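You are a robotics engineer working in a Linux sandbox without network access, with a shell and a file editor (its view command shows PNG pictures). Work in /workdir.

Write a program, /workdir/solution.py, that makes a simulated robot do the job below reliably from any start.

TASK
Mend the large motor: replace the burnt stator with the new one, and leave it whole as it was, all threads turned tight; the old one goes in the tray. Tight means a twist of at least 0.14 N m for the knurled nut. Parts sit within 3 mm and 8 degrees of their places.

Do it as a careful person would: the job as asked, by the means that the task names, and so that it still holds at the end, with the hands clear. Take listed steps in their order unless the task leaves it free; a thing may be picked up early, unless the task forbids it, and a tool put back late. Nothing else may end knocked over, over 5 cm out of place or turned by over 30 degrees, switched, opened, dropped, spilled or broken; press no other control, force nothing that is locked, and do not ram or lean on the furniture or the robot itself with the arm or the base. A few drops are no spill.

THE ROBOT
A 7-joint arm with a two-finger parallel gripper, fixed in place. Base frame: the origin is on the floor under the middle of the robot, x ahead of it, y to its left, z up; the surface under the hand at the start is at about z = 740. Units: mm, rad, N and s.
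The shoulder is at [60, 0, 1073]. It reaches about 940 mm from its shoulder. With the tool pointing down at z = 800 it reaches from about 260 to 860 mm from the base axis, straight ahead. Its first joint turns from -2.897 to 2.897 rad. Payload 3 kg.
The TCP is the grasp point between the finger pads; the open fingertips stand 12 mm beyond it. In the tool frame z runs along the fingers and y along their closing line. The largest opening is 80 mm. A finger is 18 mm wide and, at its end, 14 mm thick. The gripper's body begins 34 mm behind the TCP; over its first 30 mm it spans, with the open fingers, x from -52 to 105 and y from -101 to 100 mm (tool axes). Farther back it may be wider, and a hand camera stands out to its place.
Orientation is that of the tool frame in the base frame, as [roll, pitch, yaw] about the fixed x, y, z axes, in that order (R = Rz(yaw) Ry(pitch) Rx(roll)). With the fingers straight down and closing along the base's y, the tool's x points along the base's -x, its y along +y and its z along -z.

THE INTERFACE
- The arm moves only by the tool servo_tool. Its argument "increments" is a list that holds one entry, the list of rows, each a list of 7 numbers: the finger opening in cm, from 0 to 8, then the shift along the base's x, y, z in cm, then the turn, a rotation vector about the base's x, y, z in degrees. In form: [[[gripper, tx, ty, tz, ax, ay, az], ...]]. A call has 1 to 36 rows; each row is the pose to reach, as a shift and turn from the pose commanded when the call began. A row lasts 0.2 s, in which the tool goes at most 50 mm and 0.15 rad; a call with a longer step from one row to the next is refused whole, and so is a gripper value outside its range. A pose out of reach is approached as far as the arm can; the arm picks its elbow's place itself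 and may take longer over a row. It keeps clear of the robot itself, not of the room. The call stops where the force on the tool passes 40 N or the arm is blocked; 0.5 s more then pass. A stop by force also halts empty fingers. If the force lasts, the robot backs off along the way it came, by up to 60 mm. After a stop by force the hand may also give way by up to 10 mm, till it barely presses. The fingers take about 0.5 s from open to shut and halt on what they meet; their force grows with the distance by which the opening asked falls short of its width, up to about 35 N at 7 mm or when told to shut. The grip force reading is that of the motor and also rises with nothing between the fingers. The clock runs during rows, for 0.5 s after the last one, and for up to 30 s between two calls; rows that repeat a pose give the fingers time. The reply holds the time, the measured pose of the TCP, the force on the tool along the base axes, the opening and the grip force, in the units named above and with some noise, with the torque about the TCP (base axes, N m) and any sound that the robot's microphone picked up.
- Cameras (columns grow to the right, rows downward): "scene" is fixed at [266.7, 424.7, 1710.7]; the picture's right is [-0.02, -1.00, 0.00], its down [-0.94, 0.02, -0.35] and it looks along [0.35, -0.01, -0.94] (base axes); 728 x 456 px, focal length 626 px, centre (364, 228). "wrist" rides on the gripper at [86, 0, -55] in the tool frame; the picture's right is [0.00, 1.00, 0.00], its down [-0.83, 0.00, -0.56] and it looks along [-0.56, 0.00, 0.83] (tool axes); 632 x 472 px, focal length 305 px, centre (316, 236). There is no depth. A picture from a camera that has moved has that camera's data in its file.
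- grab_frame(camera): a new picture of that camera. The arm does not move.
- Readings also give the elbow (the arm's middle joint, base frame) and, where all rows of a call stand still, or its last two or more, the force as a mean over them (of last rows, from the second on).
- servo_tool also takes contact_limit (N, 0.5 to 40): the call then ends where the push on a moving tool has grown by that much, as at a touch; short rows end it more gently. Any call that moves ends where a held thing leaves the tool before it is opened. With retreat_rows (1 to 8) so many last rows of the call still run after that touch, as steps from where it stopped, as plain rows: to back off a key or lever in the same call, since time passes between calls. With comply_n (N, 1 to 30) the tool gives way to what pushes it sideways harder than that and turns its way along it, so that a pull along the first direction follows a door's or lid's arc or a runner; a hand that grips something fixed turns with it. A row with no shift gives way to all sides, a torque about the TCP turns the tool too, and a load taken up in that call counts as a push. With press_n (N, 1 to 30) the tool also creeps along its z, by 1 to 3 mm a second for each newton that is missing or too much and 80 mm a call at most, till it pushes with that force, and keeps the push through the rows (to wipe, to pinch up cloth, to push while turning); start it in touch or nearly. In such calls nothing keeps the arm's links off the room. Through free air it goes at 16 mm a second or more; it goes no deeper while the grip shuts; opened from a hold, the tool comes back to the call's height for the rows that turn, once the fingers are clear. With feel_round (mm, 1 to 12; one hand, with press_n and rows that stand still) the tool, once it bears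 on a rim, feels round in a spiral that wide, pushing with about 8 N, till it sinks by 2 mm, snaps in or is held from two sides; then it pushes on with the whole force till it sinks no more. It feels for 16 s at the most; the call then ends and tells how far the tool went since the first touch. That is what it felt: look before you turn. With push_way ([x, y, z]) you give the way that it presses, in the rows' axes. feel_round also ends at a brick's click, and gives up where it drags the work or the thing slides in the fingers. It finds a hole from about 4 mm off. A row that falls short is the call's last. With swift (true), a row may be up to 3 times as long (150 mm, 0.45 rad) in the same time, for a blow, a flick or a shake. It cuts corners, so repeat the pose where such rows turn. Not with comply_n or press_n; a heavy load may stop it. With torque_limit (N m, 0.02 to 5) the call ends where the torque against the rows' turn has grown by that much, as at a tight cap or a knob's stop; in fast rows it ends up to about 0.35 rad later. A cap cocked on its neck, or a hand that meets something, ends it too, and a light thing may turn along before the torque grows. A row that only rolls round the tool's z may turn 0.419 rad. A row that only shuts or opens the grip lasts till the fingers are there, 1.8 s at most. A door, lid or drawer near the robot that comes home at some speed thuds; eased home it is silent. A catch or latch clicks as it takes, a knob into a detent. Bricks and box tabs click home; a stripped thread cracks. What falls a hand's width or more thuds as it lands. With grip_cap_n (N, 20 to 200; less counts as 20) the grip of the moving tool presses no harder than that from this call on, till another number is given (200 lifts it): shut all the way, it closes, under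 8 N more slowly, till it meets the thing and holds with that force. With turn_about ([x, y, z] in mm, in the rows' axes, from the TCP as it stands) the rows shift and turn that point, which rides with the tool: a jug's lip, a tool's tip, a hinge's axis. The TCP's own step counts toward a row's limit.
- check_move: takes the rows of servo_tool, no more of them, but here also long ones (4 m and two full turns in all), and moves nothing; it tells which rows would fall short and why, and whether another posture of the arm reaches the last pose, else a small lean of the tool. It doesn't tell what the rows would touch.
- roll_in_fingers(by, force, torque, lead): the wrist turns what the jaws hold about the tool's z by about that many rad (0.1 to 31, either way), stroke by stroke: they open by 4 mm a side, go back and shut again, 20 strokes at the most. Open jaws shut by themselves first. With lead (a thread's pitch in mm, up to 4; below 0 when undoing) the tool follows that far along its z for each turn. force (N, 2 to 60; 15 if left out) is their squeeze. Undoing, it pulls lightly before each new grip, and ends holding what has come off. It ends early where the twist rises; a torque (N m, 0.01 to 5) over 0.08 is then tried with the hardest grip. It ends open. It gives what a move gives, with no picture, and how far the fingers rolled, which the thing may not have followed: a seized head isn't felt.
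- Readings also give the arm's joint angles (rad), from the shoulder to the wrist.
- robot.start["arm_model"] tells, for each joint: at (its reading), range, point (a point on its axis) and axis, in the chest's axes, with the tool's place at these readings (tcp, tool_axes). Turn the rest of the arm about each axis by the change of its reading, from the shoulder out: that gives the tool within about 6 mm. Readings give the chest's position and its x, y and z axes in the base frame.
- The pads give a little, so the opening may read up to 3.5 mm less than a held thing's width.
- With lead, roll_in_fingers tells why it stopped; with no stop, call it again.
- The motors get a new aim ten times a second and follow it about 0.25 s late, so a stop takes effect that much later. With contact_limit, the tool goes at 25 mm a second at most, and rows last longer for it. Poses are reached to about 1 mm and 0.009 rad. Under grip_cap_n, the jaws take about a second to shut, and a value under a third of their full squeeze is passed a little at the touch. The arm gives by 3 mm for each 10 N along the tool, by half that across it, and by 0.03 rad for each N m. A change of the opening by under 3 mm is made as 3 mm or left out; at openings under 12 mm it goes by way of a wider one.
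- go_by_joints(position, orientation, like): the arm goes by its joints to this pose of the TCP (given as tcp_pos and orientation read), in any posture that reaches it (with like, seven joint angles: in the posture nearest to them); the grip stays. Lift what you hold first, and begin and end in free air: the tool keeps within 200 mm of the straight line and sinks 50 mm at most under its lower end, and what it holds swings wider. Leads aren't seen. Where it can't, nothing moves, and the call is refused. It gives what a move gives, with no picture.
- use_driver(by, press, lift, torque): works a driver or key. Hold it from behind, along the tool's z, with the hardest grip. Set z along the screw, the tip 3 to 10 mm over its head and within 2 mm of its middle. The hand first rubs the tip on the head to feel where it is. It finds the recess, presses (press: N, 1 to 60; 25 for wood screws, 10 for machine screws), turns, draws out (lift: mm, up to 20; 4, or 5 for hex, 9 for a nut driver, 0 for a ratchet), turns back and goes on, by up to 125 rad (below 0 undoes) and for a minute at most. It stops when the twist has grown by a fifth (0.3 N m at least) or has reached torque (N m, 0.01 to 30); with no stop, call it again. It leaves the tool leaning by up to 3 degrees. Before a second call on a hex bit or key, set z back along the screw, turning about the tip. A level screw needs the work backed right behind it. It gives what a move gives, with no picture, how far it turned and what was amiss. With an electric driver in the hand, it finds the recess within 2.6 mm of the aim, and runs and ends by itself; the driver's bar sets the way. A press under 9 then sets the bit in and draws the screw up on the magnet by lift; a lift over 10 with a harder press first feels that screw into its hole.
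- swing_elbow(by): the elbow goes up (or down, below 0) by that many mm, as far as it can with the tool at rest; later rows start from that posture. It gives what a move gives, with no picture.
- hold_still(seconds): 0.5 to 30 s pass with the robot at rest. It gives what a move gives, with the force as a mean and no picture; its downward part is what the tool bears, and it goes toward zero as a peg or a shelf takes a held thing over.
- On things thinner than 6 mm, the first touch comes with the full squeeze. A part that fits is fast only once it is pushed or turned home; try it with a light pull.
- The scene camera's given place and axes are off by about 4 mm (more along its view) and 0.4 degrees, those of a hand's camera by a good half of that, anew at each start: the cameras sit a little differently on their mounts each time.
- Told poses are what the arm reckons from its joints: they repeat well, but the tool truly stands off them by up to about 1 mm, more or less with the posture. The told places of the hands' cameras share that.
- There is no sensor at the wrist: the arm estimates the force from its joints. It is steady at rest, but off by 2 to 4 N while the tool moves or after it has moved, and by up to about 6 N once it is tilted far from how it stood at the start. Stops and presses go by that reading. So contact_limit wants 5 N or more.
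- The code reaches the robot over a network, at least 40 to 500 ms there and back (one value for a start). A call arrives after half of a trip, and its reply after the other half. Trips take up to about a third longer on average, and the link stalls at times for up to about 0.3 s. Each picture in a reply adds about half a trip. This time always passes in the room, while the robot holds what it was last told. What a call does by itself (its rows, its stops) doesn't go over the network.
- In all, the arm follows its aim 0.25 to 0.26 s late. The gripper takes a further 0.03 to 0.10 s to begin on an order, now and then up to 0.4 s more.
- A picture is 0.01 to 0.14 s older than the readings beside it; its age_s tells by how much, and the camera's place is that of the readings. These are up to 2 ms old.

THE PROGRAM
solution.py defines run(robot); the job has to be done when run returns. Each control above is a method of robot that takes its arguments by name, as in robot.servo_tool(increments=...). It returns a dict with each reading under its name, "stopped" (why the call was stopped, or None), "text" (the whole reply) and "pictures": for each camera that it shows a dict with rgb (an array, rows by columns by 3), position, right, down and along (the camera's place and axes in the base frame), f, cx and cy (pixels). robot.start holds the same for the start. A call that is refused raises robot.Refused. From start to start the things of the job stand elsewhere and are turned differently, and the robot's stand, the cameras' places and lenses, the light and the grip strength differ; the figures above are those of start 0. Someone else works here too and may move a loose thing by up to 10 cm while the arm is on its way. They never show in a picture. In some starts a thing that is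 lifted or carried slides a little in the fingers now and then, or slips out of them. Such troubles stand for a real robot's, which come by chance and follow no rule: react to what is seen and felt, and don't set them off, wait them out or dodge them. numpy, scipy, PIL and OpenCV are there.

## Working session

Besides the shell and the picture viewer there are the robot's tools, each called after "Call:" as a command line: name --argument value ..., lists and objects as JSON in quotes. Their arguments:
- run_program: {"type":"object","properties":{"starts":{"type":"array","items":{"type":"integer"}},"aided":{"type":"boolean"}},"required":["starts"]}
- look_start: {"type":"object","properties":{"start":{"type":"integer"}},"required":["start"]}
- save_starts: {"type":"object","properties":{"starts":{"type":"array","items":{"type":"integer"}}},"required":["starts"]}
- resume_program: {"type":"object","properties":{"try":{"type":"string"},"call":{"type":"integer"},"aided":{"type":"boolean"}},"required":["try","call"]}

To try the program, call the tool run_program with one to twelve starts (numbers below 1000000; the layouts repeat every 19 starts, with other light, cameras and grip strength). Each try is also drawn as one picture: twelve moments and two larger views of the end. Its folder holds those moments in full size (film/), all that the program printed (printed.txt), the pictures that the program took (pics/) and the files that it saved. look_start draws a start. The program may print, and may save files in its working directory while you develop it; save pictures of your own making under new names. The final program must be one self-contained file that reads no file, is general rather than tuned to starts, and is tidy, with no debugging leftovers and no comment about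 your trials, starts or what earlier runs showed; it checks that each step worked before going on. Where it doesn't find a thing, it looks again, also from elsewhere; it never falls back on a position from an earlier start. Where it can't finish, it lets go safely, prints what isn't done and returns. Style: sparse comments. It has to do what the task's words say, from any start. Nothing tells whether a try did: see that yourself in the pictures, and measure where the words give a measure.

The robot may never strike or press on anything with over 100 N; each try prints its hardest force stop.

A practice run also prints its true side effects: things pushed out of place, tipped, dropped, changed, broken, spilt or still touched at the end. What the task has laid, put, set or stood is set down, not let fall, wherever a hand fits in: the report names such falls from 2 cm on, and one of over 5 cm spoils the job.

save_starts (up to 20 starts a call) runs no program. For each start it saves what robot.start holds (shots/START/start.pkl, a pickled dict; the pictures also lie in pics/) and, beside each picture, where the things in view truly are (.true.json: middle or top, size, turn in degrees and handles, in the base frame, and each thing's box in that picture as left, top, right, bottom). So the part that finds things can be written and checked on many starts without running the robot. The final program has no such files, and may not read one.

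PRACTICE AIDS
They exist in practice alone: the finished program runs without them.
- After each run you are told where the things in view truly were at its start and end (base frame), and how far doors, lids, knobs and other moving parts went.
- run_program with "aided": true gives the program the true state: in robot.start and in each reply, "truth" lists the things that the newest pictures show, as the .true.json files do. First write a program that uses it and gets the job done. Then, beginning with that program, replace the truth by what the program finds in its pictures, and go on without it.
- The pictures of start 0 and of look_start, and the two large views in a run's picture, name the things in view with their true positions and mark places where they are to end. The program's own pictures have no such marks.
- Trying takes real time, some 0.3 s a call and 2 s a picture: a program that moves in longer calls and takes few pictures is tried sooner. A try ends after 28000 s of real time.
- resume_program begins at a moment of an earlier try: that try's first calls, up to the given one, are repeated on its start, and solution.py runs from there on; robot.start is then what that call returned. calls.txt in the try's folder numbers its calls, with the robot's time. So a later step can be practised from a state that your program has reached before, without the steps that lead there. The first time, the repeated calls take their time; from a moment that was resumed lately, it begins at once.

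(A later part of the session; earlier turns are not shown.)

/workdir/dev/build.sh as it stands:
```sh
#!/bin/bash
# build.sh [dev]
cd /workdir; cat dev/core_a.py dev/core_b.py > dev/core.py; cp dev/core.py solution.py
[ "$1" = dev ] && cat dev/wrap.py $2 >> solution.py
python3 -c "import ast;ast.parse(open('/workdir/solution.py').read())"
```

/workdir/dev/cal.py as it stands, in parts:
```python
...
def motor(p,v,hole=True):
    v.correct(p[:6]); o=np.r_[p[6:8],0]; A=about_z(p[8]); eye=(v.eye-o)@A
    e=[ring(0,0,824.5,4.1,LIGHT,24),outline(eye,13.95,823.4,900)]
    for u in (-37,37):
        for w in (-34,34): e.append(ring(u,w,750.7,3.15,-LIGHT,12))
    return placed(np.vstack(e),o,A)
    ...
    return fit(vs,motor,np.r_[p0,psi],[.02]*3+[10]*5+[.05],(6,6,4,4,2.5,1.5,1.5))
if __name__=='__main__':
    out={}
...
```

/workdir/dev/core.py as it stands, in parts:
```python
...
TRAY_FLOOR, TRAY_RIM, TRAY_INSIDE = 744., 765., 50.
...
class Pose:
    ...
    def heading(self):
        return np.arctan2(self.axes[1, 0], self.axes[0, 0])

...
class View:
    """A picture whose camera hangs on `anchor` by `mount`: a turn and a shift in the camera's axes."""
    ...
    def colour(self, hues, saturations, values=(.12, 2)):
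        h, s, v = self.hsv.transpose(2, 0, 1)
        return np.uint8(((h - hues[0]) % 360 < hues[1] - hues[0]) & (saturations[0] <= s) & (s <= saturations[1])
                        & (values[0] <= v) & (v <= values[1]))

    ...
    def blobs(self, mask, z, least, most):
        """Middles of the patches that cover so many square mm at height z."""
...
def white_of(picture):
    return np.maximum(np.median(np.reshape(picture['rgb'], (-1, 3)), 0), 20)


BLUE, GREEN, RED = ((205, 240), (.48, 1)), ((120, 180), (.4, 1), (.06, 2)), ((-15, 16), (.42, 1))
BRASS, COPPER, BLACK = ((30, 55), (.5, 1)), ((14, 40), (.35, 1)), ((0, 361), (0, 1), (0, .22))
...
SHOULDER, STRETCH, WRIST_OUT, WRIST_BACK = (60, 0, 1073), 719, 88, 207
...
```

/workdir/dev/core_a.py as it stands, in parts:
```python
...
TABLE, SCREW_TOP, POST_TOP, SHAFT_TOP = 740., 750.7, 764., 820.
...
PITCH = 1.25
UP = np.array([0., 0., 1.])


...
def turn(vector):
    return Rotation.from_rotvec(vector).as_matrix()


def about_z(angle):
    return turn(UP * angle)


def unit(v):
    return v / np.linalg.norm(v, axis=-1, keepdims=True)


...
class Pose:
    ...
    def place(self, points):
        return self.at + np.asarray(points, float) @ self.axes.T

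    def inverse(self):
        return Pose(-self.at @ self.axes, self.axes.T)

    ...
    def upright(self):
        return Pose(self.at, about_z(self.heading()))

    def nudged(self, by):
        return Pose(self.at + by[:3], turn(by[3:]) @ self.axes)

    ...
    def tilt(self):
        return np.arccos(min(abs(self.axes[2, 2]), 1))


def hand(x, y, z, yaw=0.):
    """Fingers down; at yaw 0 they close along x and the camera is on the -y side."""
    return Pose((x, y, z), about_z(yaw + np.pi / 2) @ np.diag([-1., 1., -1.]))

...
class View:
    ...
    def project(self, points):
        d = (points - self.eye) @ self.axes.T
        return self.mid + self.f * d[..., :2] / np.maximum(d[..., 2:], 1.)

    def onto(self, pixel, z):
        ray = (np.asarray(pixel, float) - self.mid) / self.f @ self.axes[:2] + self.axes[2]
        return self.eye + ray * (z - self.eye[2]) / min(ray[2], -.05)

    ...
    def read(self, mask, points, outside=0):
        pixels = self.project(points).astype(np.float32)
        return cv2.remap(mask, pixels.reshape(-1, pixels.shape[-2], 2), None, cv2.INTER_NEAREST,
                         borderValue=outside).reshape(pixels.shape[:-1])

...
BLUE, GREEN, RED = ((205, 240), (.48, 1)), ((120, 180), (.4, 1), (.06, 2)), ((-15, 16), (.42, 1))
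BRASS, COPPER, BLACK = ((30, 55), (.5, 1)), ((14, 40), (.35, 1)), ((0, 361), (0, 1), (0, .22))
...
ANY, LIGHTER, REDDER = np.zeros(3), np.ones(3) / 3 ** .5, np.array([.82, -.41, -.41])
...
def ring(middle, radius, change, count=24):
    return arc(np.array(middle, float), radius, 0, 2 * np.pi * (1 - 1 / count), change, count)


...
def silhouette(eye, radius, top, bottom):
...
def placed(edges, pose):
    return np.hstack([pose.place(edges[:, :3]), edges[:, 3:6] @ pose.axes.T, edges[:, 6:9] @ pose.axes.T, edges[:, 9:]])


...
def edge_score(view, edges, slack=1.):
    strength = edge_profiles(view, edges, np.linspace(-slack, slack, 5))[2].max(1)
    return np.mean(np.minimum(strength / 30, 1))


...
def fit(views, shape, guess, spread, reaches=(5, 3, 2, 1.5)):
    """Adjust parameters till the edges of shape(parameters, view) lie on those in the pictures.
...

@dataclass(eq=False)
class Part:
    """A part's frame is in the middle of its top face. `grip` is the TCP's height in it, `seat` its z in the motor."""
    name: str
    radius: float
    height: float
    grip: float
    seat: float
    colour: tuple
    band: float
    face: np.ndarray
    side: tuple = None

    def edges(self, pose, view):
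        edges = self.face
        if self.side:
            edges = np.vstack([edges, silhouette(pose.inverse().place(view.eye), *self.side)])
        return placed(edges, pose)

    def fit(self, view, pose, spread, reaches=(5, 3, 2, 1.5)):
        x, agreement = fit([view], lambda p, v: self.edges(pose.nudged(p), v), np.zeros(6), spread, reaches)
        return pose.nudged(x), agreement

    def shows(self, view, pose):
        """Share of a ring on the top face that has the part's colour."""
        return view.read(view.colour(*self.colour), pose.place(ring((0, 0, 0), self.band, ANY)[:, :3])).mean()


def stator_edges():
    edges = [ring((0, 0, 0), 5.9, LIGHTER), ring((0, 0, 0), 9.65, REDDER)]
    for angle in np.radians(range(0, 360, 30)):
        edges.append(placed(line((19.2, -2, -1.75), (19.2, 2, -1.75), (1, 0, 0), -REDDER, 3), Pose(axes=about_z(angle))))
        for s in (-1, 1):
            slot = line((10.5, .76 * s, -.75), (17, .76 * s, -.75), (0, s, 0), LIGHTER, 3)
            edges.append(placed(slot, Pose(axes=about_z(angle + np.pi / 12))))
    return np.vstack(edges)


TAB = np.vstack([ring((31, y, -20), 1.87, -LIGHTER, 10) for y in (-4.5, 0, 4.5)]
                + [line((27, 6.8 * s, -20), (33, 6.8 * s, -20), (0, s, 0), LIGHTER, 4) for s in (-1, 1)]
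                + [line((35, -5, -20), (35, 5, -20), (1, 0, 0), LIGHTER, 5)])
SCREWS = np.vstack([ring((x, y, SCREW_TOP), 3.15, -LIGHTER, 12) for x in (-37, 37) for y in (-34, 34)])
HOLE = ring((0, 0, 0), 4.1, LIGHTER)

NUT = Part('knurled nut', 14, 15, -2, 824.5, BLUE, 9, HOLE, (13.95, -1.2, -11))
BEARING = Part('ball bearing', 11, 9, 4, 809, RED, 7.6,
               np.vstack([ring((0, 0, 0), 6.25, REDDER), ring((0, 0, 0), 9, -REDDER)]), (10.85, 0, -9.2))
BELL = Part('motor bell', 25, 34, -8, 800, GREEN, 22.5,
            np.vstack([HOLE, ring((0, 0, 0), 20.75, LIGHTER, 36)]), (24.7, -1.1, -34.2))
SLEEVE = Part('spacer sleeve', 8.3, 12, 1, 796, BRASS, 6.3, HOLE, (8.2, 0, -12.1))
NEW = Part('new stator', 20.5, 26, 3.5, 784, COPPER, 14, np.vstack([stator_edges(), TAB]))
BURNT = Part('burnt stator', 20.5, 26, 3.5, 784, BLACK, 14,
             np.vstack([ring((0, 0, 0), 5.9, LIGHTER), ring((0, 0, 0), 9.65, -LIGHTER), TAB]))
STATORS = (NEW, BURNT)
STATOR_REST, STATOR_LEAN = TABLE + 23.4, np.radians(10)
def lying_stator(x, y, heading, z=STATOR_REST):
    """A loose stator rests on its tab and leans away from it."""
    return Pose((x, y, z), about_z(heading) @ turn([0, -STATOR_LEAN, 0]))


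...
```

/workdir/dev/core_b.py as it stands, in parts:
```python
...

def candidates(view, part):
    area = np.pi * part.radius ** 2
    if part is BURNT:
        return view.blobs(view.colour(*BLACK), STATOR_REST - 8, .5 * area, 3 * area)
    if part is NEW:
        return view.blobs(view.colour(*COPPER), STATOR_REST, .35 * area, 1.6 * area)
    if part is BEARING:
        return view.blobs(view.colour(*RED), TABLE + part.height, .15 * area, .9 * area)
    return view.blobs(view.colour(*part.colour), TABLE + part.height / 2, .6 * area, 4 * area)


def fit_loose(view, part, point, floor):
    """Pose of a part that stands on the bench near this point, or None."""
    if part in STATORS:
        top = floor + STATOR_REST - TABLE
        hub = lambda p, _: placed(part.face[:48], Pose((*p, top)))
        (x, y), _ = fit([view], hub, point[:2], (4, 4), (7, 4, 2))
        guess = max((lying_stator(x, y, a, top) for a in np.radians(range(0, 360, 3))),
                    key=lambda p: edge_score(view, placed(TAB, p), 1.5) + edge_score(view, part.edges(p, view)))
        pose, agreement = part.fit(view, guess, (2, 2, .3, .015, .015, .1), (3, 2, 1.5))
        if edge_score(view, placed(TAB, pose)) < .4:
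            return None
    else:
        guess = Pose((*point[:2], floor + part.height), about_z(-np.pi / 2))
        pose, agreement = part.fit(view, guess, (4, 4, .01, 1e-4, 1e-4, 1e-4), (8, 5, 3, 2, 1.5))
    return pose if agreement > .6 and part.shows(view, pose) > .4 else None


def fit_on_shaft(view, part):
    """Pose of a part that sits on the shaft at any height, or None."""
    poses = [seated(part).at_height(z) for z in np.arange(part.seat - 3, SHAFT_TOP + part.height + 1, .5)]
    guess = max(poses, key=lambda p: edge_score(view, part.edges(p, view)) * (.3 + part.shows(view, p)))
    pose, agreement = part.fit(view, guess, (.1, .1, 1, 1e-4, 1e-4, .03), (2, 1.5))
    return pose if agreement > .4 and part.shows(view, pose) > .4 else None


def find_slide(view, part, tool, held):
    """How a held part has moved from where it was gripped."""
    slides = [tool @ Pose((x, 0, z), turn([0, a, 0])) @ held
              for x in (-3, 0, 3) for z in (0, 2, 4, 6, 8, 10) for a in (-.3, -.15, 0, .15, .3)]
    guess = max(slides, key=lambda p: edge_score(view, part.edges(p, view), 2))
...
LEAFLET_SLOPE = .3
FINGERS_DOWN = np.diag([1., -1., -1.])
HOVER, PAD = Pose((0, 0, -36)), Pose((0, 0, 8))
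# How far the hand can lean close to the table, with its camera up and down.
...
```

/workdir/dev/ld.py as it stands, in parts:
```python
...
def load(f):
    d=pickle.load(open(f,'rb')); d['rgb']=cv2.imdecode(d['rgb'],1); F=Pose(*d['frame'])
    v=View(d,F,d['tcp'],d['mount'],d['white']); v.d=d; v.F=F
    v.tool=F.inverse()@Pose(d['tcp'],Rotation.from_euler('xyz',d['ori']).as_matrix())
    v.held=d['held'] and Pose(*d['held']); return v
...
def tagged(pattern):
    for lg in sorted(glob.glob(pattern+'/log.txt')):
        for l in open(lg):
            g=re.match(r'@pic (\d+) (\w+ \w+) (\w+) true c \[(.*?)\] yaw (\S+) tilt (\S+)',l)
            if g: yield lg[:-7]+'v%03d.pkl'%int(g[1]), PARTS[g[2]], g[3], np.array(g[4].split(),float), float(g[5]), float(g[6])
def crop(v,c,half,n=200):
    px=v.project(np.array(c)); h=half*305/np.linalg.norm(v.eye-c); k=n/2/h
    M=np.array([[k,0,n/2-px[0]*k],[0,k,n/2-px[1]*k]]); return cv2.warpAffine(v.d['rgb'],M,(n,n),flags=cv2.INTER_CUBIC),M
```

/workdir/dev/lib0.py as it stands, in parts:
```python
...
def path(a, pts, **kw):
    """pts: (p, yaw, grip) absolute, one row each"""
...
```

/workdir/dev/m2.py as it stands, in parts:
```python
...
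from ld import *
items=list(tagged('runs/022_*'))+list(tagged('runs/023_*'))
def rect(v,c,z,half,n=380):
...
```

View /tmp/m.png

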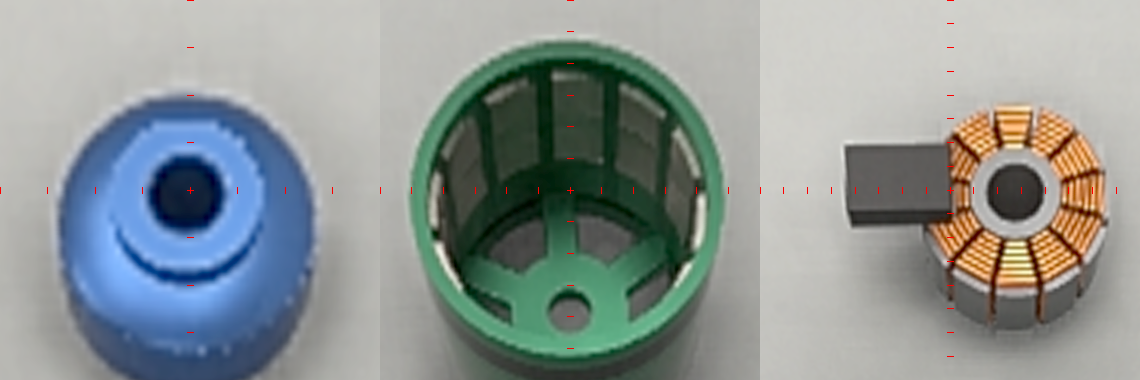

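```bash
cd /workdir; cp dev/core_a.py dev/old_a.py; cp dev/core_b.py dev/old_b.py
cat > dev/fall.py <<'EOF'
from ld import *
FLIP=np.diag([1.,-1.,-1.])
SIDE={NEW:(20.4,-1.75,-18.25),BURNT:(20.4,-1.75,-18.25)}
def side(part): return part.side or SIDE[part]
def middle(part): return -(side(part)[1]+side(part)[2])/2
def mirrored(e,d): return placed(e,Pose((0,0,-d),FLIP))
BACK={NUT:mirrored(np.vstack([HOLE,ring((0,0,0),7.9,ANY)]),15),BELL:ring((0,0,-34.2),22.3,ANY,36),
      BEARING:mirrored(BEARING.face,9.2),SLEEVE:mirrored(HOLE,12.1),NEW:mirrored(stator_edges(),20),BURNT:mirrored(BURNT.face[:48],20)}
FRONT={NEW:stator_edges(),BURNT:BURNT.face[:48]}
def outline(part,pose,view):
    eye=pose.inverse().place(view.eye); rise=unit(eye+middle(part)*UP)[2]
    e=[silhouette(eye,*side(part))]
    if rise>.4: e.append(FRONT.get(part,part.face))
    if rise<-.4: e.append(BACK[part])
    return np.vstack(e)
def fit_rest(view,part,point,z,axes,swing):
    centre=view.onto(view.project(point),z); top=Pose(middle(part)*UP)
    e=placed(outline(part,Pose(centre,axes)@top,view),top)
    steps=np.linspace(-1,1,5)*middle(part)*.8
    pose=max((Pose(centre+(dx,dy,0),axes) for dx in steps for dy in steps),key=lambda p:edge_score(view,placed(e,p),3))
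    x,ag=fit([view],lambda p,_:placed(e,pose.nudged(p)),np.zeros(6),(4,4,.3,1e-4,1e-4,swing),(6,4,2.5,1.5))
    return pose.nudged(x)@top,ag
def all_fits(view,part,point,floor):
    r={'up':fit_rest(view,part,point,floor+part.height-middle(part),np.eye(3),1e-4)}
    if part in STATORS: r['up']=fit_rest(view,part,point,floor+13.5,np.eye(3),1e-4)
    r['inv']=fit_rest(view,part,point,floor+middle(part),FLIP,1e-4 if part not in STATORS else .2)
    r['side']=max((fit_rest(view,part,point,floor+side(part)[0],about_z(a)@turn([0,np.pi/2,0]),.2) for a in np.radians(range(0,360,20))),key=lambda t:t[1])
    return r
if __name__=='__main__':
    import time
    items=list(tagged('runs/022_*'))+list(tagged('runs/023_*'))
    for f,p,tag,c,yaw,tilt in items:
        v=load(f); t=time.time()
        cs=sorted(candidates(v,p),key=lambda q:np.hypot(*(q-c)[:2]))
        got=bool(cs) and np.hypot(*(cs[0]-c)[:2])<30
        pt=cs[0] if got else c
        r=all_fits(v,p,pt,TABLE); old=fit_loose(v,p,pt,TABLE)
        k=max(r,key=lambda k:r[k][1]); P=r[k][0]
        print(f[-8:-4],p.name[:8],tag[:4],'cand' if got else 'NONE','old',old is not None,{k:round(float(a[1]),2) for k,a in r.items()},k,(P.place(-middle(p)*UP)-c)[:2].round(1),'axis %.0f'%np.degrees(np.arctan2(P.axes[1,2],P.axes[0,2])) if k=='side' else '','%.1fs'%(time.time()-t))
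EOF
cd dev && python3 fall.py 2>&1 | head -5; cd ..; python3 dev/fall.py
```

```text
v005 motor be inve cand old True {'up': 0.69, 'inv': 0.87, 'side': 0.78} inv [-0.4 -0.9]  0.2s
v006 motor be inve cand old True {'up': 0.59, 'inv': 0.92, 'side': 0.62} inv [-0.6 -1. ]  0.2s
v007 motor be inve cand old False {'up': 0.5, 'inv': 0.62, 'side': 0.52} inv [ 2.4 -0.5]  0.2s
v008 motor be inve cand old False {'up': 0.39, 'inv': 0.55, 'side': 0.44} inv [-0.8 -3.8]  0.2s
v009 motor be inve cand old False {'up': 0.35, 'inv': 0.92, 'side': 0.6} inv [-0.3 -1.3]  0.2s
v010 motor be side cand old False {'up': 0.16, 'inv': 0.24, 'side': 0.92} side [-0.2 -0.3] axis 165 0.2s
v011 motor be side cand old False {'up': 0.29, 'inv': 0.45, 'side': 0.95} side [-0.3 -1. ] axis 165 0.2s
v012 motor be side NONE old False {'up': 0.39, 'inv': 0.52, 'side': 0.95} side [ 0.  -1.3] axis 165 0.2s
v013 motor be side cand old False {'up': 0.26, 'inv': 0.37, 'side': 0.82} side [ 0.3 -1. ] axis 165 0.2s
v014 motor be side cand old False {'up': 0.25, 'inv': 0.28, 'side': 0.46} side [-1.1 -0.9] axis 160 0.2s
v015 motor be upri cand old True {'up': 0.92, 'inv': 0.76, 'side': 0.52} up [-0.3 -0.2]  0.2s
v016 motor be upri cand old True {'up': 0.91, 'inv': 0.77, 'side': 0.46} up [-0.3  0. ]  0.2s
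v017 motor be upri cand old True {'up': 0.94, 'inv': 0.73, 'side': 0.42} up [-0.1 -0.5]  0.2s
v018 motor be upri cand old True {'up': 0.86, 'inv': 0.37, 'side': 0.5} up [-0.2 -0.1]  0.2s
v019 motor be upri cand old True {'up': 0.84, 'inv': 0.44, 'side': 0.48} up [-0.1 -0.4]  0.2s
v026 knurled  inve cand old True {'up': 0.64, 'inv': 0.99, 'side': 0.6} inv [-0.4 -0.6]  0.2s
v027 knurled  inve cand old True {'up': 0.72, 'inv': 0.94, 'side': 0.59} inv [-0.5  0.4]  0.2s
v028 knurled  inve cand old True {'up': 0.69, 'inv': 1.0, 'side': 0.62} inv [-0.4 -1. ]  0.2s
v029 knurled  inve cand old True {'up': 0.68, 'inv': 0.99, 'side': 0.56} inv [-0.4 -0.7]  0.2s
v030 knurled  inve cand old True {'up': 0.66, 'inv': 0.96, 'side': 0.62} inv [-0.2 -0.5]  0.2s
v031 knurled  side cand old False {'up': 0.26, 'inv': 0.3, 'side': 0.86} side [-2.8  0.4] axis 164 0.2s
v032 knurled  side cand old False {'up': 0.35, 'inv': 0.26, 'side': 0.9} side [-2.9  0.3] axis -13 0.2s
v033 knurled  side cand old True {'up': 0.66, 'inv': 0.48, 'side': 0.91} side [-2.3 -0.5] axis 166 0.2s
v034 knurled  side cand old False {'up': 0.26, 'inv': 0.23, 'side': 0.9} side [-2.3  0.1] axis -13 0.2s
v035 knurled  side cand old False {'up': 0.35, 'inv': 0.31, 'side': 0.84} side [-2.4 -0.3] axis 165 0.2s
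v036 knurled  upri cand old True {'up': 1.0, 'inv': 0.57, 'side': 0.62} up [-0.5 -0.5]  0.2s
v037 knurled  upri cand old True {'up': 1.0, 'inv': 0.58, 'side': 0.64} up [-0.4 -0.2]  0.2s
v038 knurled  upri cand old True {'up': 0.96, 'inv': 0.64, 'side': 0.6} up [-0.6 -1. ]  0.2s
v039 knurled  upri cand old True {'up': 1.0, 'inv': 0.58, 'side': 0.6} up [-0.3 -0.6]  0.2s
v040 knurled  upri cand old True {'up': 1.0, 'inv': 0.58, 'side': 0.56} up [-0.6 -1.1]  0.2s
v047 spacer s inve cand old True {'up': 0.99, 'inv': 1.0, 'side': 0.72} inv [-0.5 -0.5]  0.2s
v048 spacer s inve cand old True {'up': 1.0, 'inv': 1.0, 'side': 0.77} up [-0.8 -1.1]  0.2s
v049 spacer s inve NONE old False {'up': 0.97, 'inv': 0.97, 'side': 0.61} up [-0.7 -0.8]  0.2s
v050 spacer s inve cand old True {'up': 1.0, 'inv': 0.99, 'side': 0.68} up [-0.6 -0.7]  0.2s
v051 spacer s inve cand old True {'up': 1.0, 'inv': 1.0, 'side': 0.68} up [-0.4 -0.8]  0.2s
v052 spacer s side cand old False {'up': 0.5, 'inv': 0.51, 'side': 1.0} side [-0.7 -1.3] axis 165 0.2s
v053 spacer s side cand old False {'up': 0.35, 'inv': 0.34, 'side': 0.99} side [-0.4 -1.9] axis 165 0.2s
v054 spacer s side cand old False {'up': 0.54, 'inv': 0.54, 'side': 0.99} side [-0.3 -1.6] axis -14 0.2s
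v055 spacer s side cand old False {'up': 0.47, 'inv': 0.47, 'side': 1.0} side [-0.5 -1. ] axis -15 0.2s
v056 spacer s side cand old False {'up': 0.32, 'inv': 0.31, 'side': 0.96} side [-0.5 -1.1] axis -16 0.2s
v057 spacer s upri cand old True {'up': 1.0, 'inv': 1.0, 'side': 0.68} up [-0.2 -1.2]  0.2s
v058 spacer s upri cand old True {'up': 1.0, 'inv': 1.0, 'side': 0.76} up [-0.2 -1.2]  0.2s
v059 spacer s upri NONE old False {'up': 0.97, 'inv': 0.97, 'side': 0.59} up [ 0.5 -1.3]  0.2s
v060 spacer s upri cand old True {'up': 0.97, 'inv': 0.97, 'side': 0.72} up [-0.1 -0.9]  0.2s
v061 spacer s upri cand old True {'up': 1.0, 'inv': 1.0, 'side': 0.66} up [ 0.1 -1. ]  0.2s
v068 ball bea inve cand old True {'up': 0.88, 'inv': 0.89, 'side': 0.68} inv [-0.1 -0.9]  0.2s
v069 ball bea inve cand old True {'up': 0.78, 'inv': 0.79, 'side': 0.77} inv [-0.3 -0.8]  0.2s
v070 ball bea inve NONE old True {'up': 0.98, 'inv': 0.98, 'side': 0.74} up [-0.4 -0.9]  0.2s
v071 ball bea inve cand old True {'up': 0.96, 'inv': 0.96, 'side': 0.68} up [-0.2 -0.7]  0.2s
v072 ball bea inve cand old True {'up': 0.9, 'inv': 0.9, 'side': 0.78} up [-0.2 -0.9]  0.2s
v073 ball bea side NONE old False {'up': 0.2, 'inv': 0.2, 'side': 0.96} side [-1.5 -1.4] axis 166 0.2s
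v074 ball bea side NONE old False {'up': 0.21, 'inv': 0.22, 'side': 1.0} side [-1.3 -1.3] axis 166 0.2s
v075 ball bea side NONE old False {'up': 0.42, 'inv': 0.42, 'side': 0.98} side [-0.9 -0.9] axis 164 0.2s
v076 ball bea side NONE old False {'up': 0.17, 'inv': 0.17, 'side': 0.92} side [-1.2 -0.9] axis 164 0.2s
v077 ball bea side NONE old False {'up': 0.21, 'inv': 0.18, 'side': 0.92} side [-0.9 -0.6] axis -16 0.2s
v078 ball bea upri cand old True {'up': 0.88, 'inv': 0.88, 'side': 0.78} up [-1.  -0.7]  0.2s
v079 ball bea upri cand old True {'up': 0.84, 'inv': 0.81, 'side': 0.77} up [-1.1 -0.5]  0.2s
v080 ball bea upri NONE old True {'up': 0.96, 'inv': 0.96, 'side': 0.82} up [-1.2 -0.7]  0.2s
v081 ball bea upri cand old True {'up': 0.95, 'inv': 0.95, 'side': 0.58} up [-0.7 -0.5]  0.2s
v082 ball bea upri cand old True {'up': 0.91, 'inv': 0.91, 'side': 0.78} up [-1. -1.]  0.2s
v008 new stat inve cand old False {'up': 0.83, 'inv': 0.85, 'side': 0.68} inv [ 6.7 -0.6]  0.3s
v009 new stat inve cand old False {'up': 0.85, 'inv': 0.91, 'side': 0.74} inv [ 6.7 -0.4]  0.3s
v010 new stat inve cand old False {'up': 0.85, 'inv': 0.9, 'side': 0.62} inv [ 6.7 -0.8]  0.3s
v011 new stat inve cand old False {'up': 0.82, 'inv': 0.87, 'side': 0.66} inv [ 7.  -0.5]  0.3s
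v012 new stat inve cand old False {'up': 0.82, 'inv': 0.91, 'side': 0.6} inv [ 6.9 -0.8]  0.3s
v013 new stat upri cand old True {'up': 0.59, 'inv': 0.65, 'side': 0.76} side [-8.9 -1.6] axis 4 0.3s
v014 new stat upri cand old True {'up': 0.5, 'inv': 0.53, 'side': 0.58} side [ 5.3 -4.6] axis 23 0.3s
v015 new stat upri cand old True {'up': 0.6, 'inv': 0.62, 'side': 0.76} side [2.2 2.4] axis 82 0.3s
v016 new stat upri cand old True {'up': 0.56, 'inv': 0.76, 'side': 0.72} inv [-3.8  8.2]  0.3s
v017 new stat upri cand old True {'up': 0.7, 'inv': 0.69, 'side': 0.68} up [-5.1  6.9]  0.3s
v018 new stat side NONE old False {'up': 0.23, 'inv': 0.21, 'side': 0.72} side [-1.5  6.2] axis 162 0.3s
v019 new stat side cand old False {'up': 0.24, 'inv': 0.19, 'side': 0.88} side [-0.8  5.9] axis 164 0.3s
v020 new stat side cand old False {'up': 0.3, 'inv': 0.27, 'side': 0.58} side [2.3 7.7] axis 81 0.3s
v021 new stat side cand old False {'up': 0.23, 'inv': 0.25, 'side': 0.88} side [-2.2  7.4] axis 164 0.3s
v022 new stat side NONE old False {'up': 0.26, 'inv': 0.26, 'side': 0.66} side [-1.7  7. ] axis 163 0.3s
```

```bash
cd /workdir; cat > dev/m3.py <<'EOF'
import sys; sys.path.insert(0,'dev')
from ld import *
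items=list(tagged('runs/022_*'))+list(tagged('runs/023_*'))
out=[]
for sel,col in ((lambda i:i[1] is BEARING and i[2]=='side',RED),(lambda i:i[1] is NEW and i[2]=='side',COPPER),(lambda i:i[1] is BELL and i[2]!='upright' and i[0][-7:-4] in('007','008','012','013','014'),GREEN)):
    row=[]
    for f,p,t,c,yaw,tilt in filter(sel,items):
        v=load(f); im,M=crop(v,c,2*p.radius,110); m=v.colour(*col)
        row+= [im, cv2.warpAffine(np.dstack([m*255]*3),M,(110,110),flags=cv2.INTER_NEAREST)]
        print(f[-8:],p.name,[ (np.round(b-c)[:2]) for b in v.blobs(m,750,1,1e4) if np.hypot(*(b-c)[:2])<40])
    out.append(np.hstack(row))
cv2.imwrite('/tmp/m.png',np.vstack(out)[...,::-1])
EOF
python3 dev/m3.py
```

```text
v073.pkl ball bearing []
v074.pkl ball bearing []
v075.pkl ball bearing [array([ 3., -2.])]
v076.pkl ball bearing []
v077.pkl ball bearing []
v018.pkl new stator [array([-0., 14.])]
v019.pkl new stator [array([-11.,  -3.]), array([-0., 25.])]
v020.pkl new stator [array([-2., 10.])]
v021.pkl new stator [array([ 0., 11.]), array([  9., -20.])]
v022.pkl new stator [array([-3.,  4.])]
v007.pkl motor bell [array([-10.,   2.])]
v008.pkl motor bell [array([8., 5.])]
v012.pkl motor bell [array([ 4., -2.]), array([-28.,   6.])]
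v013.pkl motor bell [array([8., 3.]), array([34., -4.])]
v014.pkl motor bell [array([  8., -10.]), array([-16.,  -5.])]
```

View /tmp/m.png

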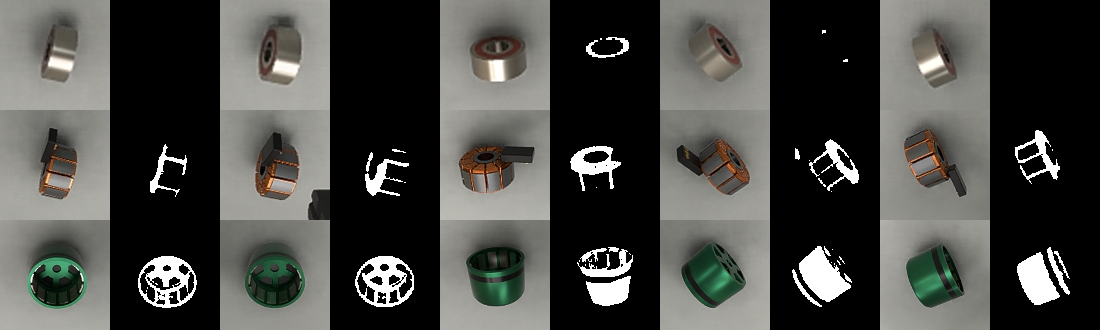

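```bash
cd /workdir; cat > dev/m4.py <<'EOF'
import sys,json; sys.path.insert(0,'dev')
from ld import *
seen={}
for d in sorted(glob.glob('runs/01[78]_*')+glob.glob('runs/016_*')):
    fs=sorted(glob.glob(d+'/v0*.pkl'))
    if len(fs)<9: continue
    v=load(fs[8]); s=v.F.inverse().place(SHOULDER); seen[int(d.split('start')[1])]=(d,s,v.F)
for k,(d,s,F) in sorted(seen.items()): print(k,s[:2].round(), round(np.hypot(*s[:2])), round(np.degrees(F.heading())))
out=[]
for k in (4,6,9,16):
    d,s,F=seen[k]; f=sorted(glob.glob(d+'/v0*.pkl'))[0]; D=pickle.load(open(f,'rb')); D['rgb']=cv2.imdecode(D['rgb'],1)
    v=View(D,F,D['position'],np.zeros(6),white_of(D))
    x,y=np.meshgrid(np.arange(-600.,300,3.2),np.arange(300.,-700,-3.2)); P=np.stack([x,y,0*x+740],-1)
    im=cv2.remap(D['rgb'],v.project(P).astype(np.float32),None,cv2.INTER_LINEAR)
    px=lambda p:(int((p[0]+600)/3.2),int((300-p[1])/3.2))
    cv2.circle(im,px((-200,-200)),int(130/3.2),(255,0,0),1); cv2.circle(im,px(s),4,(255,0,255),-1)
    out.append(im)
cv2.imwrite('/tmp/m.png',np.hstack(out)[...,::-1])
EOF
python3 dev/m4.py
```

```text
1 [-102. -673.] 680 0
2 [-118. -680.] 691 -45
3 [-122. -729.] 739 -45
4 [-153. -572.] 592 0
5 [ -63. -612.] 616 -90
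6 [ -71. -679.] 683 -45
7 [-163. -512.] 537 -90
8 [-119. -730.] 740 -45
9 [-162. -612.] 633 -90
10 [-120. -580.] 592 -45
11 [-120. -730.] 739 -45
12 [-119. -729.] 739 -45
13 [-152. -572.] 592 0
14 [-124. -679.] 690 -45
15 [ -23. -629.] 630 -45
16 [ -21. -580.] 581 -45
17 [-122. -579.] 592 -45
18 [ -23. -630.] 631 -45
```

View /tmp/m.png

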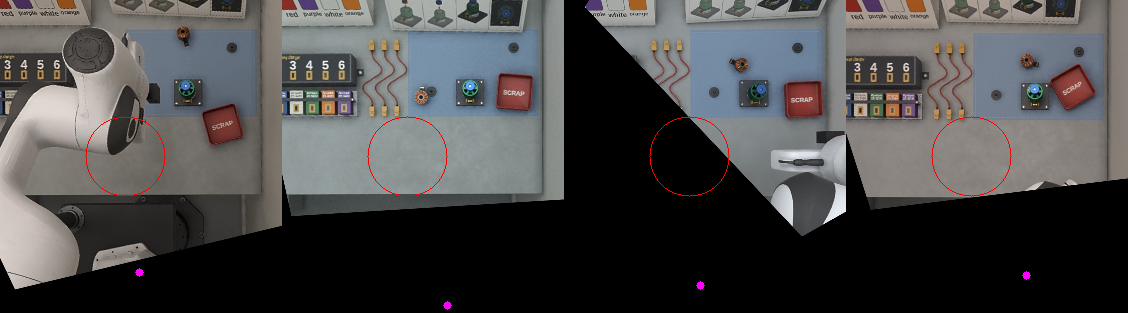

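```bash
cd /workdir; python3 - <<'EOF'
import re
a=open('dev/core_a.py').read()
def sub(s,old,new,count=1):
    assert s.count(old)>=1,old
    return s.replace(old,new,count)
a=sub(a,'''UP = np.array([0., 0., 1.])
''','''UP, FLIP = np.array([0., 0., 1.]), np.diag([1., -1., -1.])
''')
a=sub(a,'''        return np.arccos(min(abs(self.axes[2, 2]), 1))
''','''        return np.arccos(min(abs(self.axes[2, 2]), 1))

    def fallen(self):
        """Quarter turns away from upright."""
        return round(1 - self.axes[2, 2])
''')
i,j=a.index('@dataclass(eq=False)'),a.index('def stator_edges')
a=a[:i]+'''@dataclass(eq=False)
class Part:
    """A part's frame is in the middle of its top face. `grip` is the TCP's height in it, `seat` its z in the motor.
    `side` is the radius, top and bottom of its body; `face` and `back` are the edges on its two ends."""
    name: str
    radius: float
    height: float
    grip: float
    seat: float
    colour: tuple
    band: float
    side: tuple
    face: np.ndarray
    back: np.ndarray

    @property
    def middle(self):
        return np.mean(self.side[1:]) * UP

    def hull(self, margin=0):
        return np.vstack([ring((0, 0, z), self.radius + margin, ANY)[:, :3] for z in (0, -self.height)])

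    def outline(self, pose, view):
        if self in STATORS and not pose.fallen():
            return np.vstack([self.face, TAB])
        eye = pose.inverse().place(view.eye)
        rise = unit(eye - self.middle)[2]
        ends = [self.face] if rise > .4 else [self.back] if rise < -.4 else []
        return np.vstack([*ends, silhouette(eye, *self.side)])

    def edges(self, pose, view):
        return placed(self.outline(pose, view), pose)

    def fit(self, view, pose, spread, reaches=(5, 3, 2, 1.5)):
        outline = self.outline(pose, view)
        x, agreement = fit([view], lambda p, _: placed(outline, pose.nudged(p)), np.zeros(6), spread, reaches)
        return pose.nudged(x), agreement

    def shows(self, view, pose):
        """Share of a ring on the top face that has the part's colour."""
        return view.read(view.colour(*self.colour), pose.place(ring((0, 0, 0), self.band, ANY)[:, :3])).mean()


def underside(edges, depth):
    return placed(edges, Pose(-depth * UP, FLIP))


'''+a[j:]
a=sub(a,'def stator_edges():','def winding_edges():')
i,j=a.index("HOLE = ring("),a.index('STATORS = (NEW')
a=a[:i]+'''HOLE, WINDINGS = ring((0, 0, 0), 4.1, LIGHTER), winding_edges()
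SEAL = np.vstack([ring((0, 0, 0), 6.25, REDDER), ring((0, 0, 0), 9, -REDDER)])
HUB = np.vstack([ring((0, 0, 0), 5.9, LIGHTER), ring((0, 0, 0), 9.65, -LIGHTER)])

NUT = Part('knurled nut', 14, 15, -2, 824.5, BLUE, 9, (13.95, -1.2, -11),
           HOLE, underside(np.vstack([HOLE, ring((0, 0, 0), 7.9, ANY)]), 15))
BEARING = Part('ball bearing', 11, 9, 4, 809, RED, 7.6, (10.85, 0, -9.2), SEAL, underside(SEAL, 9.2))
BELL = Part('motor bell', 25, 34, -8, 800, GREEN, 22.5, (24.7, -1.1, -34.2),
            np.vstack([HOLE, ring((0, 0, 0), 20.75, LIGHTER, 36)]), ring((0, 0, -34.2), 22.3, ANY, 36))
SLEEVE = Part('spacer sleeve', 8.3, 12, 1, 796, BRASS, 6.3, (8.2, 0, -12.1), HOLE, underside(HOLE, 12.1))
NEW = Part('new stator', 20.5, 26, 3.5, 784, COPPER, 14, (20.4, -1.75, -18.25), WINDINGS, underside(WINDINGS, 20))
BURNT = Part('burnt stator', 20.5, 26, 3.5, 784, BLACK, 14, NEW.side, HUB, underside(HUB, 20))
'''+a[j:]
open('dev/core_a.py','w').write(a)

b=open('dev/core_b.py').read()
i,j=b.index('def candidates('),b.index('def fit_on_shaft')
b=b[:i]+'''def candidates(view, part):
    area = np.pi * part.radius ** 2
    if part is BURNT:
        return view.blobs(view.colour(*BLACK), STATOR_REST - 8, .5 * area, 3 * area)
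    if part is NEW:
        return view.blobs(view.colour(*COPPER), STATOR_REST, .2 * area, 1.6 * area)
    if part is BEARING:
        return view.blobs(view.colour(RED[0], (.25, 1)), TABLE + part.height, .05 * area, 1.2 * area)
    return view.blobs(view.colour(*part.colour), TABLE + part.height / 2, .5 * area, 4 * area)


def best_shift(view, edges, pose, reach):
    steps = np.linspace(-reach, reach, 9)
    return max((Pose(pose.at + (x, y, 0), pose.axes) for x in steps for y in steps),
               key=lambda p: edge_score(view, placed(edges, p), 3))


def fit_standing(view, part, point, floor):
    if part in STATORS:
        top = floor + STATOR_REST - TABLE
        hub = best_shift(view, part.face, Pose((*point[:2], top)), 10)
        (x, y), _ = fit([view], lambda p, _: placed(part.face[:48], Pose((*p, top))), hub.at[:2], (4, 4), (7, 4, 2))
        guess = max((lying_stator(x, y, a, top) for a in np.radians(range(0, 360, 3))),
                    key=lambda p: edge_score(view, placed(TAB, p), 1.5) + edge_score(view, part.edges(p, view)))
        pose, agreement = part.fit(view, guess, (2, 2, .3, .015, .015, .1), (3, 2, 1.5))
        agreement *= edge_score(view, placed(TAB, pose)) > .4
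    else:
        guess = Pose((*point[:2], floor + part.height), about_z(-np.pi / 2))
        pose, agreement = part.fit(view, guess, (4, 4, .01, 1e-4, 1e-4, 1e-4), (8, 5, 3, 2, 1.5))
    return pose, agreement * (part.shows(view, pose) > .4)


def fit_fallen(view, part, point, floor):
    rests = [(part.radius, about_z(a) @ turn([0, np.pi / 2, 0])) for a in np.radians(range(0, 360, 20))]
    if part not in (SLEEVE, BEARING):
        rests.append((-part.middle[2], FLIP))
    fits = []
    for height, axes in rests:
        guess = Pose(view.onto(view.project(point), floor + height), axes) @ Pose(-part.middle)
        guess = best_shift(view, part.outline(guess, view), guess, .55 * part.radius)
        fits.append(part.fit(view, guess, (4, 4, .3, 1e-4, 1e-4, .2), (5, 4, 2.5, 1.5)))
    pose, agreement = max(fits, key=lambda found: found[1])
    if part is NEW:
        ends = [Pose(), Pose(2 * part.middle, FLIP)] if pose.fallen() == 1 else [Pose()]
        tab = [(x, y, -23) for x in (23, 28, 33) for y in (-6, -3, 0, 3, 6)]
        dark = cv2.GaussianBlur(np.float32(view.colour(*BLACK[:2], (0, .3))), (0, 0), 2)
        pose = max((pose @ end @ Pose(axes=about_z(a)) for end in ends for a in np.radians(range(0, 360, 5))),
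                   key=lambda p: view.read(dark, p.place(tab)).sum())
    return pose, agreement


def fit_loose(view, part, point, floor):
    """Pose of a part that rests near this point, whichever way up, or None."""
    (standing, agreement), (fallen, rival) = (way(view, part, point, floor) for way in (fit_standing, fit_fallen))
    if agreement > max(.6, rival - .1):
        return standing
    return fallen if rival > .8 else None


'''+b[j:]
b=b.replace("FINGERS_DOWN = np.diag([1., -1., -1.])\n","").replace('FINGERS_DOWN','FLIP')
open('dev/core_b.py','w').write(b)
EOF
dev/build.sh dev
cat > dev/t6.py <<'EOF'
from ld import *
import time
items=list(tagged('runs/022_*'))+list(tagged('runs/023_*'))
for f,p,tag,c,yaw,tilt in items:
    v=load(f); t=time.time()
    cs=sorted(candidates(v,p),key=lambda q:np.hypot(*(q-c)[:2]))
    got=bool(cs) and np.hypot(*(cs[0]-c)[:2])<30
    pt=cs[0] if got else c
    (S,a),(P,b)=fit_standing(v,p,pt,TABLE),fit_fallen(v,p,pt,TABLE); R=fit_loose(v,p,pt,TABLE)
    want={'upright':0,'side':1,'inverted':2 if p not in(SLEEVE,BEARING) else 0}[tag]
    d=P.axes[:,2] if P.fallen()==1 else P.axes[:,0]
    print(f[-8:-4],p.name[:8],tag[:4],'cand' if got else 'NONE','%.2f %.2f'%(a,b),P.fallen(),'ok' if R and R.fallen()==want else 'MISS' if R is None else 'WRONG',(P.place(p.middle)-c)[:2].round(1) if want else '','dir %.0f'%np.degrees(np.arctan2(d[1],d[0])) if want else '',P.axes[:,0].round(1) if p is NEW else '','%.1fs'%((time.time()-t)/2))
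EOF
python3 dev/t6.py
```

```text
v005 motor be inve cand 0.73 0.88 2 ok [-0.4 -1. ] dir -3  0.4s
v006 motor be inve cand 0.65 0.90 2 ok [-0.6 -1. ] dir 7  0.4s
v007 motor be inve cand 0.48 0.62 2 MISS [ 2.3 -0.7] dir 19  0.3s
v008 motor be inve cand 0.00 0.88 2 ok [-0.3 -0.9] dir 2  0.3s
v009 motor be inve cand 0.33 0.87 2 ok [-0.5 -1.4] dir 1  0.4s
v010 motor be side cand 0.00 0.90 1 ok [-0.2 -0.5] dir 165  0.4s
v011 motor be side cand 0.00 0.86 1 ok [-0.4 -1.2] dir 166  0.4s
v012 motor be side cand 0.00 0.54 1 MISS [-4.9 -0.9] dir 99  0.4s
v013 motor be side cand 0.20 0.82 1 ok [ 0.2 -1. ] dir 165  0.3s
v014 motor be side cand 0.00 0.90 1 ok [-0.2 -1.5] dir 165  0.3s
v015 motor be upri cand 0.92 0.76 2 ok    0.3s
v016 motor be upri cand 0.91 0.79 2 ok    0.3s
v017 motor be upri cand 0.94 0.76 2 ok    0.3s
v018 motor be upri cand 0.85 0.63 2 ok    0.3s
v019 motor be upri cand 0.83 0.58 2 ok    0.4s
v026 knurled  inve cand 0.65 0.97 2 ok [-0.4 -0.7] dir -1  0.4s
v027 knurled  inve cand 0.72 0.94 2 ok [-0.5  0.4] dir 3  0.4s
v028 knurled  inve cand 0.66 1.00 2 ok [-0.4 -1. ] dir -3  0.3s
v029 knurled  inve cand 0.69 0.99 2 ok [-0.4 -0.7] dir 2  0.4s
v030 knurled  inve cand 0.65 0.96 2 ok [-0.1 -0.5] dir 2  0.4s
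v031 knurled  side cand 0.41 0.86 1 ok [-3.2  0.4] dir 167  0.4s
v032 knurled  side cand 0.27 0.96 1 ok [-2.9  0.1] dir 167  0.4s
v033 knurled  side cand 0.65 0.90 1 ok [-2.3 -0.5] dir 166  0.3s
v034 knurled  side cand 0.18 0.92 1 ok [-2.3  0.1] dir -13  0.4s
v035 knurled  side cand 0.35 0.84 1 ok [-2.4 -0.3] dir 165  0.4s
v036 knurled  upri cand 1.00 0.72 1 ok    0.4s
v037 knurled  upri cand 1.00 0.66 1 ok    0.4s
v038 knurled  upri cand 0.95 0.58 1 ok    0.3s
v039 knurled  upri cand 1.00 0.66 1 ok    0.3s
v040 knurled  upri cand 1.00 0.59 2 ok    0.3s
v047 spacer s inve cand 1.00 0.70 1 ok    0.3s
v048 spacer s inve cand 1.00 0.76 1 ok    0.3s
v049 spacer s inve NONE 0.00 0.70 1 MISS    0.3s
v050 spacer s inve cand 0.99 0.68 1 ok    0.3s
v051 spacer s inve cand 1.00 0.70 1 ok    0.3s
v052 spacer s side cand 0.46 1.00 1 ok [-0.7 -1.4] dir 165  0.3s
v053 spacer s side cand 0.42 1.00 1 ok [-0.4 -2. ] dir -15  0.3s
v054 spacer s side cand 0.57 0.99 1 ok [-0.3 -1.7] dir -14  0.3s
v055 spacer s side cand 0.51 1.00 1 ok [-0.6 -1. ] dir -15  0.3s
v056 spacer s side cand 0.35 0.98 1 ok [-0.5 -1.1] dir 164  0.3s
v057 spacer s upri cand 1.00 0.70 1 ok    0.3s
v058 spacer s upri cand 1.00 0.74 1 ok    0.3s
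v059 spacer s upri NONE 0.00 0.62 1 MISS    0.3s
v060 spacer s upri cand 0.97 0.66 1 ok    0.3s
v061 spacer s upri cand 1.00 0.76 1 ok    0.3s
v068 ball bea inve cand 0.89 0.74 1 ok    0.4s
v069 ball bea inve cand 0.79 0.78 1 ok    0.4s
v070 ball bea inve cand 0.98 0.80 1 ok    0.3s
v071 ball bea inve cand 0.96 0.56 1 ok    0.3s
v072 ball bea inve cand 0.90 0.78 1 ok    0.3s
v073 ball bea side NONE 0.00 0.96 1 ok [-1.5 -1.5] dir 166  0.3s
v074 ball bea side cand 0.00 1.00 1 ok [-1.3 -1.4] dir -13  0.4s
v075 ball bea side cand 0.00 0.98 1 ok [-0.9 -1. ] dir 165  0.3s
v076 ball bea side cand 0.00 0.92 1 ok [-1.3 -1. ] dir 164  0.3s
v077 ball bea side NONE 0.00 0.92 1 ok [-0.8 -0.5] dir -16  0.3s
v078 ball bea upri cand 0.89 0.70 1 ok    0.3s
v079 ball bea upri cand 0.83 0.77 1 ok    0.3s
v080 ball bea upri cand 0.98 0.54 1 ok    0.3s
v081 ball bea upri cand 0.96 0.62 1 ok    0.3s
v082 ball bea upri cand 0.91 0.82 1 ok    0.3s
v008 new stat inve cand 0.00 0.86 2 ok [ 6.7 -0.6] dir -179 [-1. -0.  0.] 0.5s
v009 new stat inve cand 0.52 0.92 2 ok [ 6.7 -0.4] dir -179 [-1. -0. -0.] 0.5s
v010 new stat inve cand 0.00 0.90 2 ok [ 6.7 -0.8] dir -179 [-1. -0. -0.] 0.5s
v011 new stat inve cand 0.00 0.85 2 ok [ 7.  -0.5] dir -179 [-1. -0. -0.] 0.5s
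v012 new stat inve cand 0.00 0.92 2 ok [ 6.9 -0.8] dir -179 [-1. -0.  0.] 0.5s
v013 new stat upri cand 0.94 0.78 1 ok   [ 0.   0.1 -1. ] 0.5s
v014 new stat upri cand 0.92 0.66 1 ok   [-0.2  0.2 -1. ] 0.6s
v015 new stat upri cand 0.94 0.74 1 ok   [ 0.1 -0.  -1. ] 0.5s
v016 new stat upri cand 0.96 0.80 2 ok   [-0. -1.  0.] 0.5s
v017 new stat upri cand 0.96 0.74 1 ok   [0.7 0.1 0.7] 0.5s
v018 new stat side cand 0.00 0.76 1 MISS [-1.5  6.2] dir 162 [-0.3 -0.9  0.3] 0.5s
v019 new stat side cand 0.00 0.90 1 ok [-0.7  5.7] dir 164 [-0.3 -0.9  0.3] 0.5s
v020 new stat side cand 0.00 0.60 1 MISS [2.5 7.3] dir 82 [-0.3  0.  -1. ] 0.5s
v021 new stat side cand 0.00 0.84 1 ok [-2.2  7.4] dir 165 [-0.1 -0.2 -1. ] 0.5s
v022 new stat side cand 0.00 0.64 1 MISS [-2.   7.1] dir 161 [-0.3 -0.9 -0.3] 0.5s
```

```bash
cd /workdir; cat > dev/m5.py <<'EOF'
from ld import *
items={(i[0][5:8],i[0][-7:-4]):i for i in list(tagged('runs/022_*'))+list(tagged('runs/023_*'))}
out=[]
def show(v,c,p,P,half,n=220):
    im,M=crop(v,c,half,n); im=np.uint8(255*(im/255.)**.7)
    if P is not None:
        for q in v.project(p.edges(P,v)[:,:3]): cv2.circle(im,tuple(int(round(x)) for x in M@[*q,1]),1,(255,0,255),-1)
    return im
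for k in ('018','019','020','021','022'):
    f,p,t,c,yaw,tilt=items['023',k]; v=load(f)
    P=Pose((-231.2,-184.5,760.5),about_z(np.radians(164))@turn([0,np.pi/2,0]))@Pose(-p.middle)
    P,a=p.fit(v,P,(4,4,.3,1e-4,1e-4,.2)); print(k,a,P.place(p.middle)); out.append(show(v,P.place(p.middle),p,P,36))
row2=[]
for k in ('049','059','007','012'):
    f,p,t,c,yaw,tilt=items['022',k]; v=load(f); row2.append(show(v,c,p,None,1.6*p.radius))
    if p is SLEEVE: print(v.read(v.hsv[...,0].copy(),c+ring((0,0,6),6.3,ANY)[:,:3]).round(),v.read(v.hsv[...,1].copy(),c+ring((0,0,6),6.3,ANY)[:,:3]).round(2),v.read(v.hsv[...,2].copy(),c+ring((0,0,6),6.3,ANY)[:,:3]).round(2))
v=load('runs/023_start6/v023.pkl'); cs=candidates(v,BURNT); print(cs)
for pt in cs[:1]:
    print(fit_standing(v,BURNT,pt,TRAY_FLOOR)[1],fit_fallen(v,BURNT,pt,TRAY_FLOOR)[1]); row2.append(show(v,pt,BURNT,fit_standing(v,BURNT,pt,TRAY_FLOOR)[0],45))
cv2.imwrite('/tmp/m.png',np.vstack([np.hstack(out),np.hstack(row2)])[...,::-1])
EOF
python3 dev/m5.py
```

```text
018 0.72 [-231.18 -184.68  760.47]
019 0.88 [-230.43 -185.03  760.47]
020 0.5970873786407767 [-230.73 -183.78  760.37]
021 0.74 [-231.9  -183.62  760.44]
022 0.68 [-231.26 -183.81  760.39]
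[51. 51. 51. 52. 52. 52. 52. 52. 51. 52. 52. 53. 53. 52. 52. 51. 51. 50. 50. 52. 52. 53. 52. 51.] [0.47 0.47 0.45 0.44 0.42 0.42 0.44 0.43 0.46 0.46 0.45 0.41 0.43 0.45 0.43 0.44 0.46 0.46 0.45 0.43 0.44 0.44 0.46 0.47] [1.04 1.04 1.03 1.04 1.04 1.04 1.04 1.04 1.04 1.04 1.04 1.03 1.04 1.04 1.03 0.99 1.   1.01 0.98 1.03 1.04 1.04 1.04 1.04]
[49. 49. 49. 48. 48. 48. 48. 47. 47. 48. 48. 49. 48. 49. 49. 49. 49. 50. 49. 48. 49. 49. 50. 49.] [0.47 0.48 0.48 0.49 0.46 0.44 0.43 0.4  0.38 0.39 0.45 0.47 0.47 0.47 0.47 0.47 0.47 0.43 0.44 0.46 0.46 0.45 0.45 0.47] [1.03 1.03 1.03 1.02 1.02 1.02 1.02 0.99 0.96 0.96 1.03 1.03 1.03 1.03 1.03 1.03 1.03 1.03 0.98 0.97 0.99 0.99 1.02 1.03]
[array([138.3 ,  -4.62, 755.4 ]), array([-12.72, 298.12, 755.4 ])]
0.8901098901098901 0.72
```

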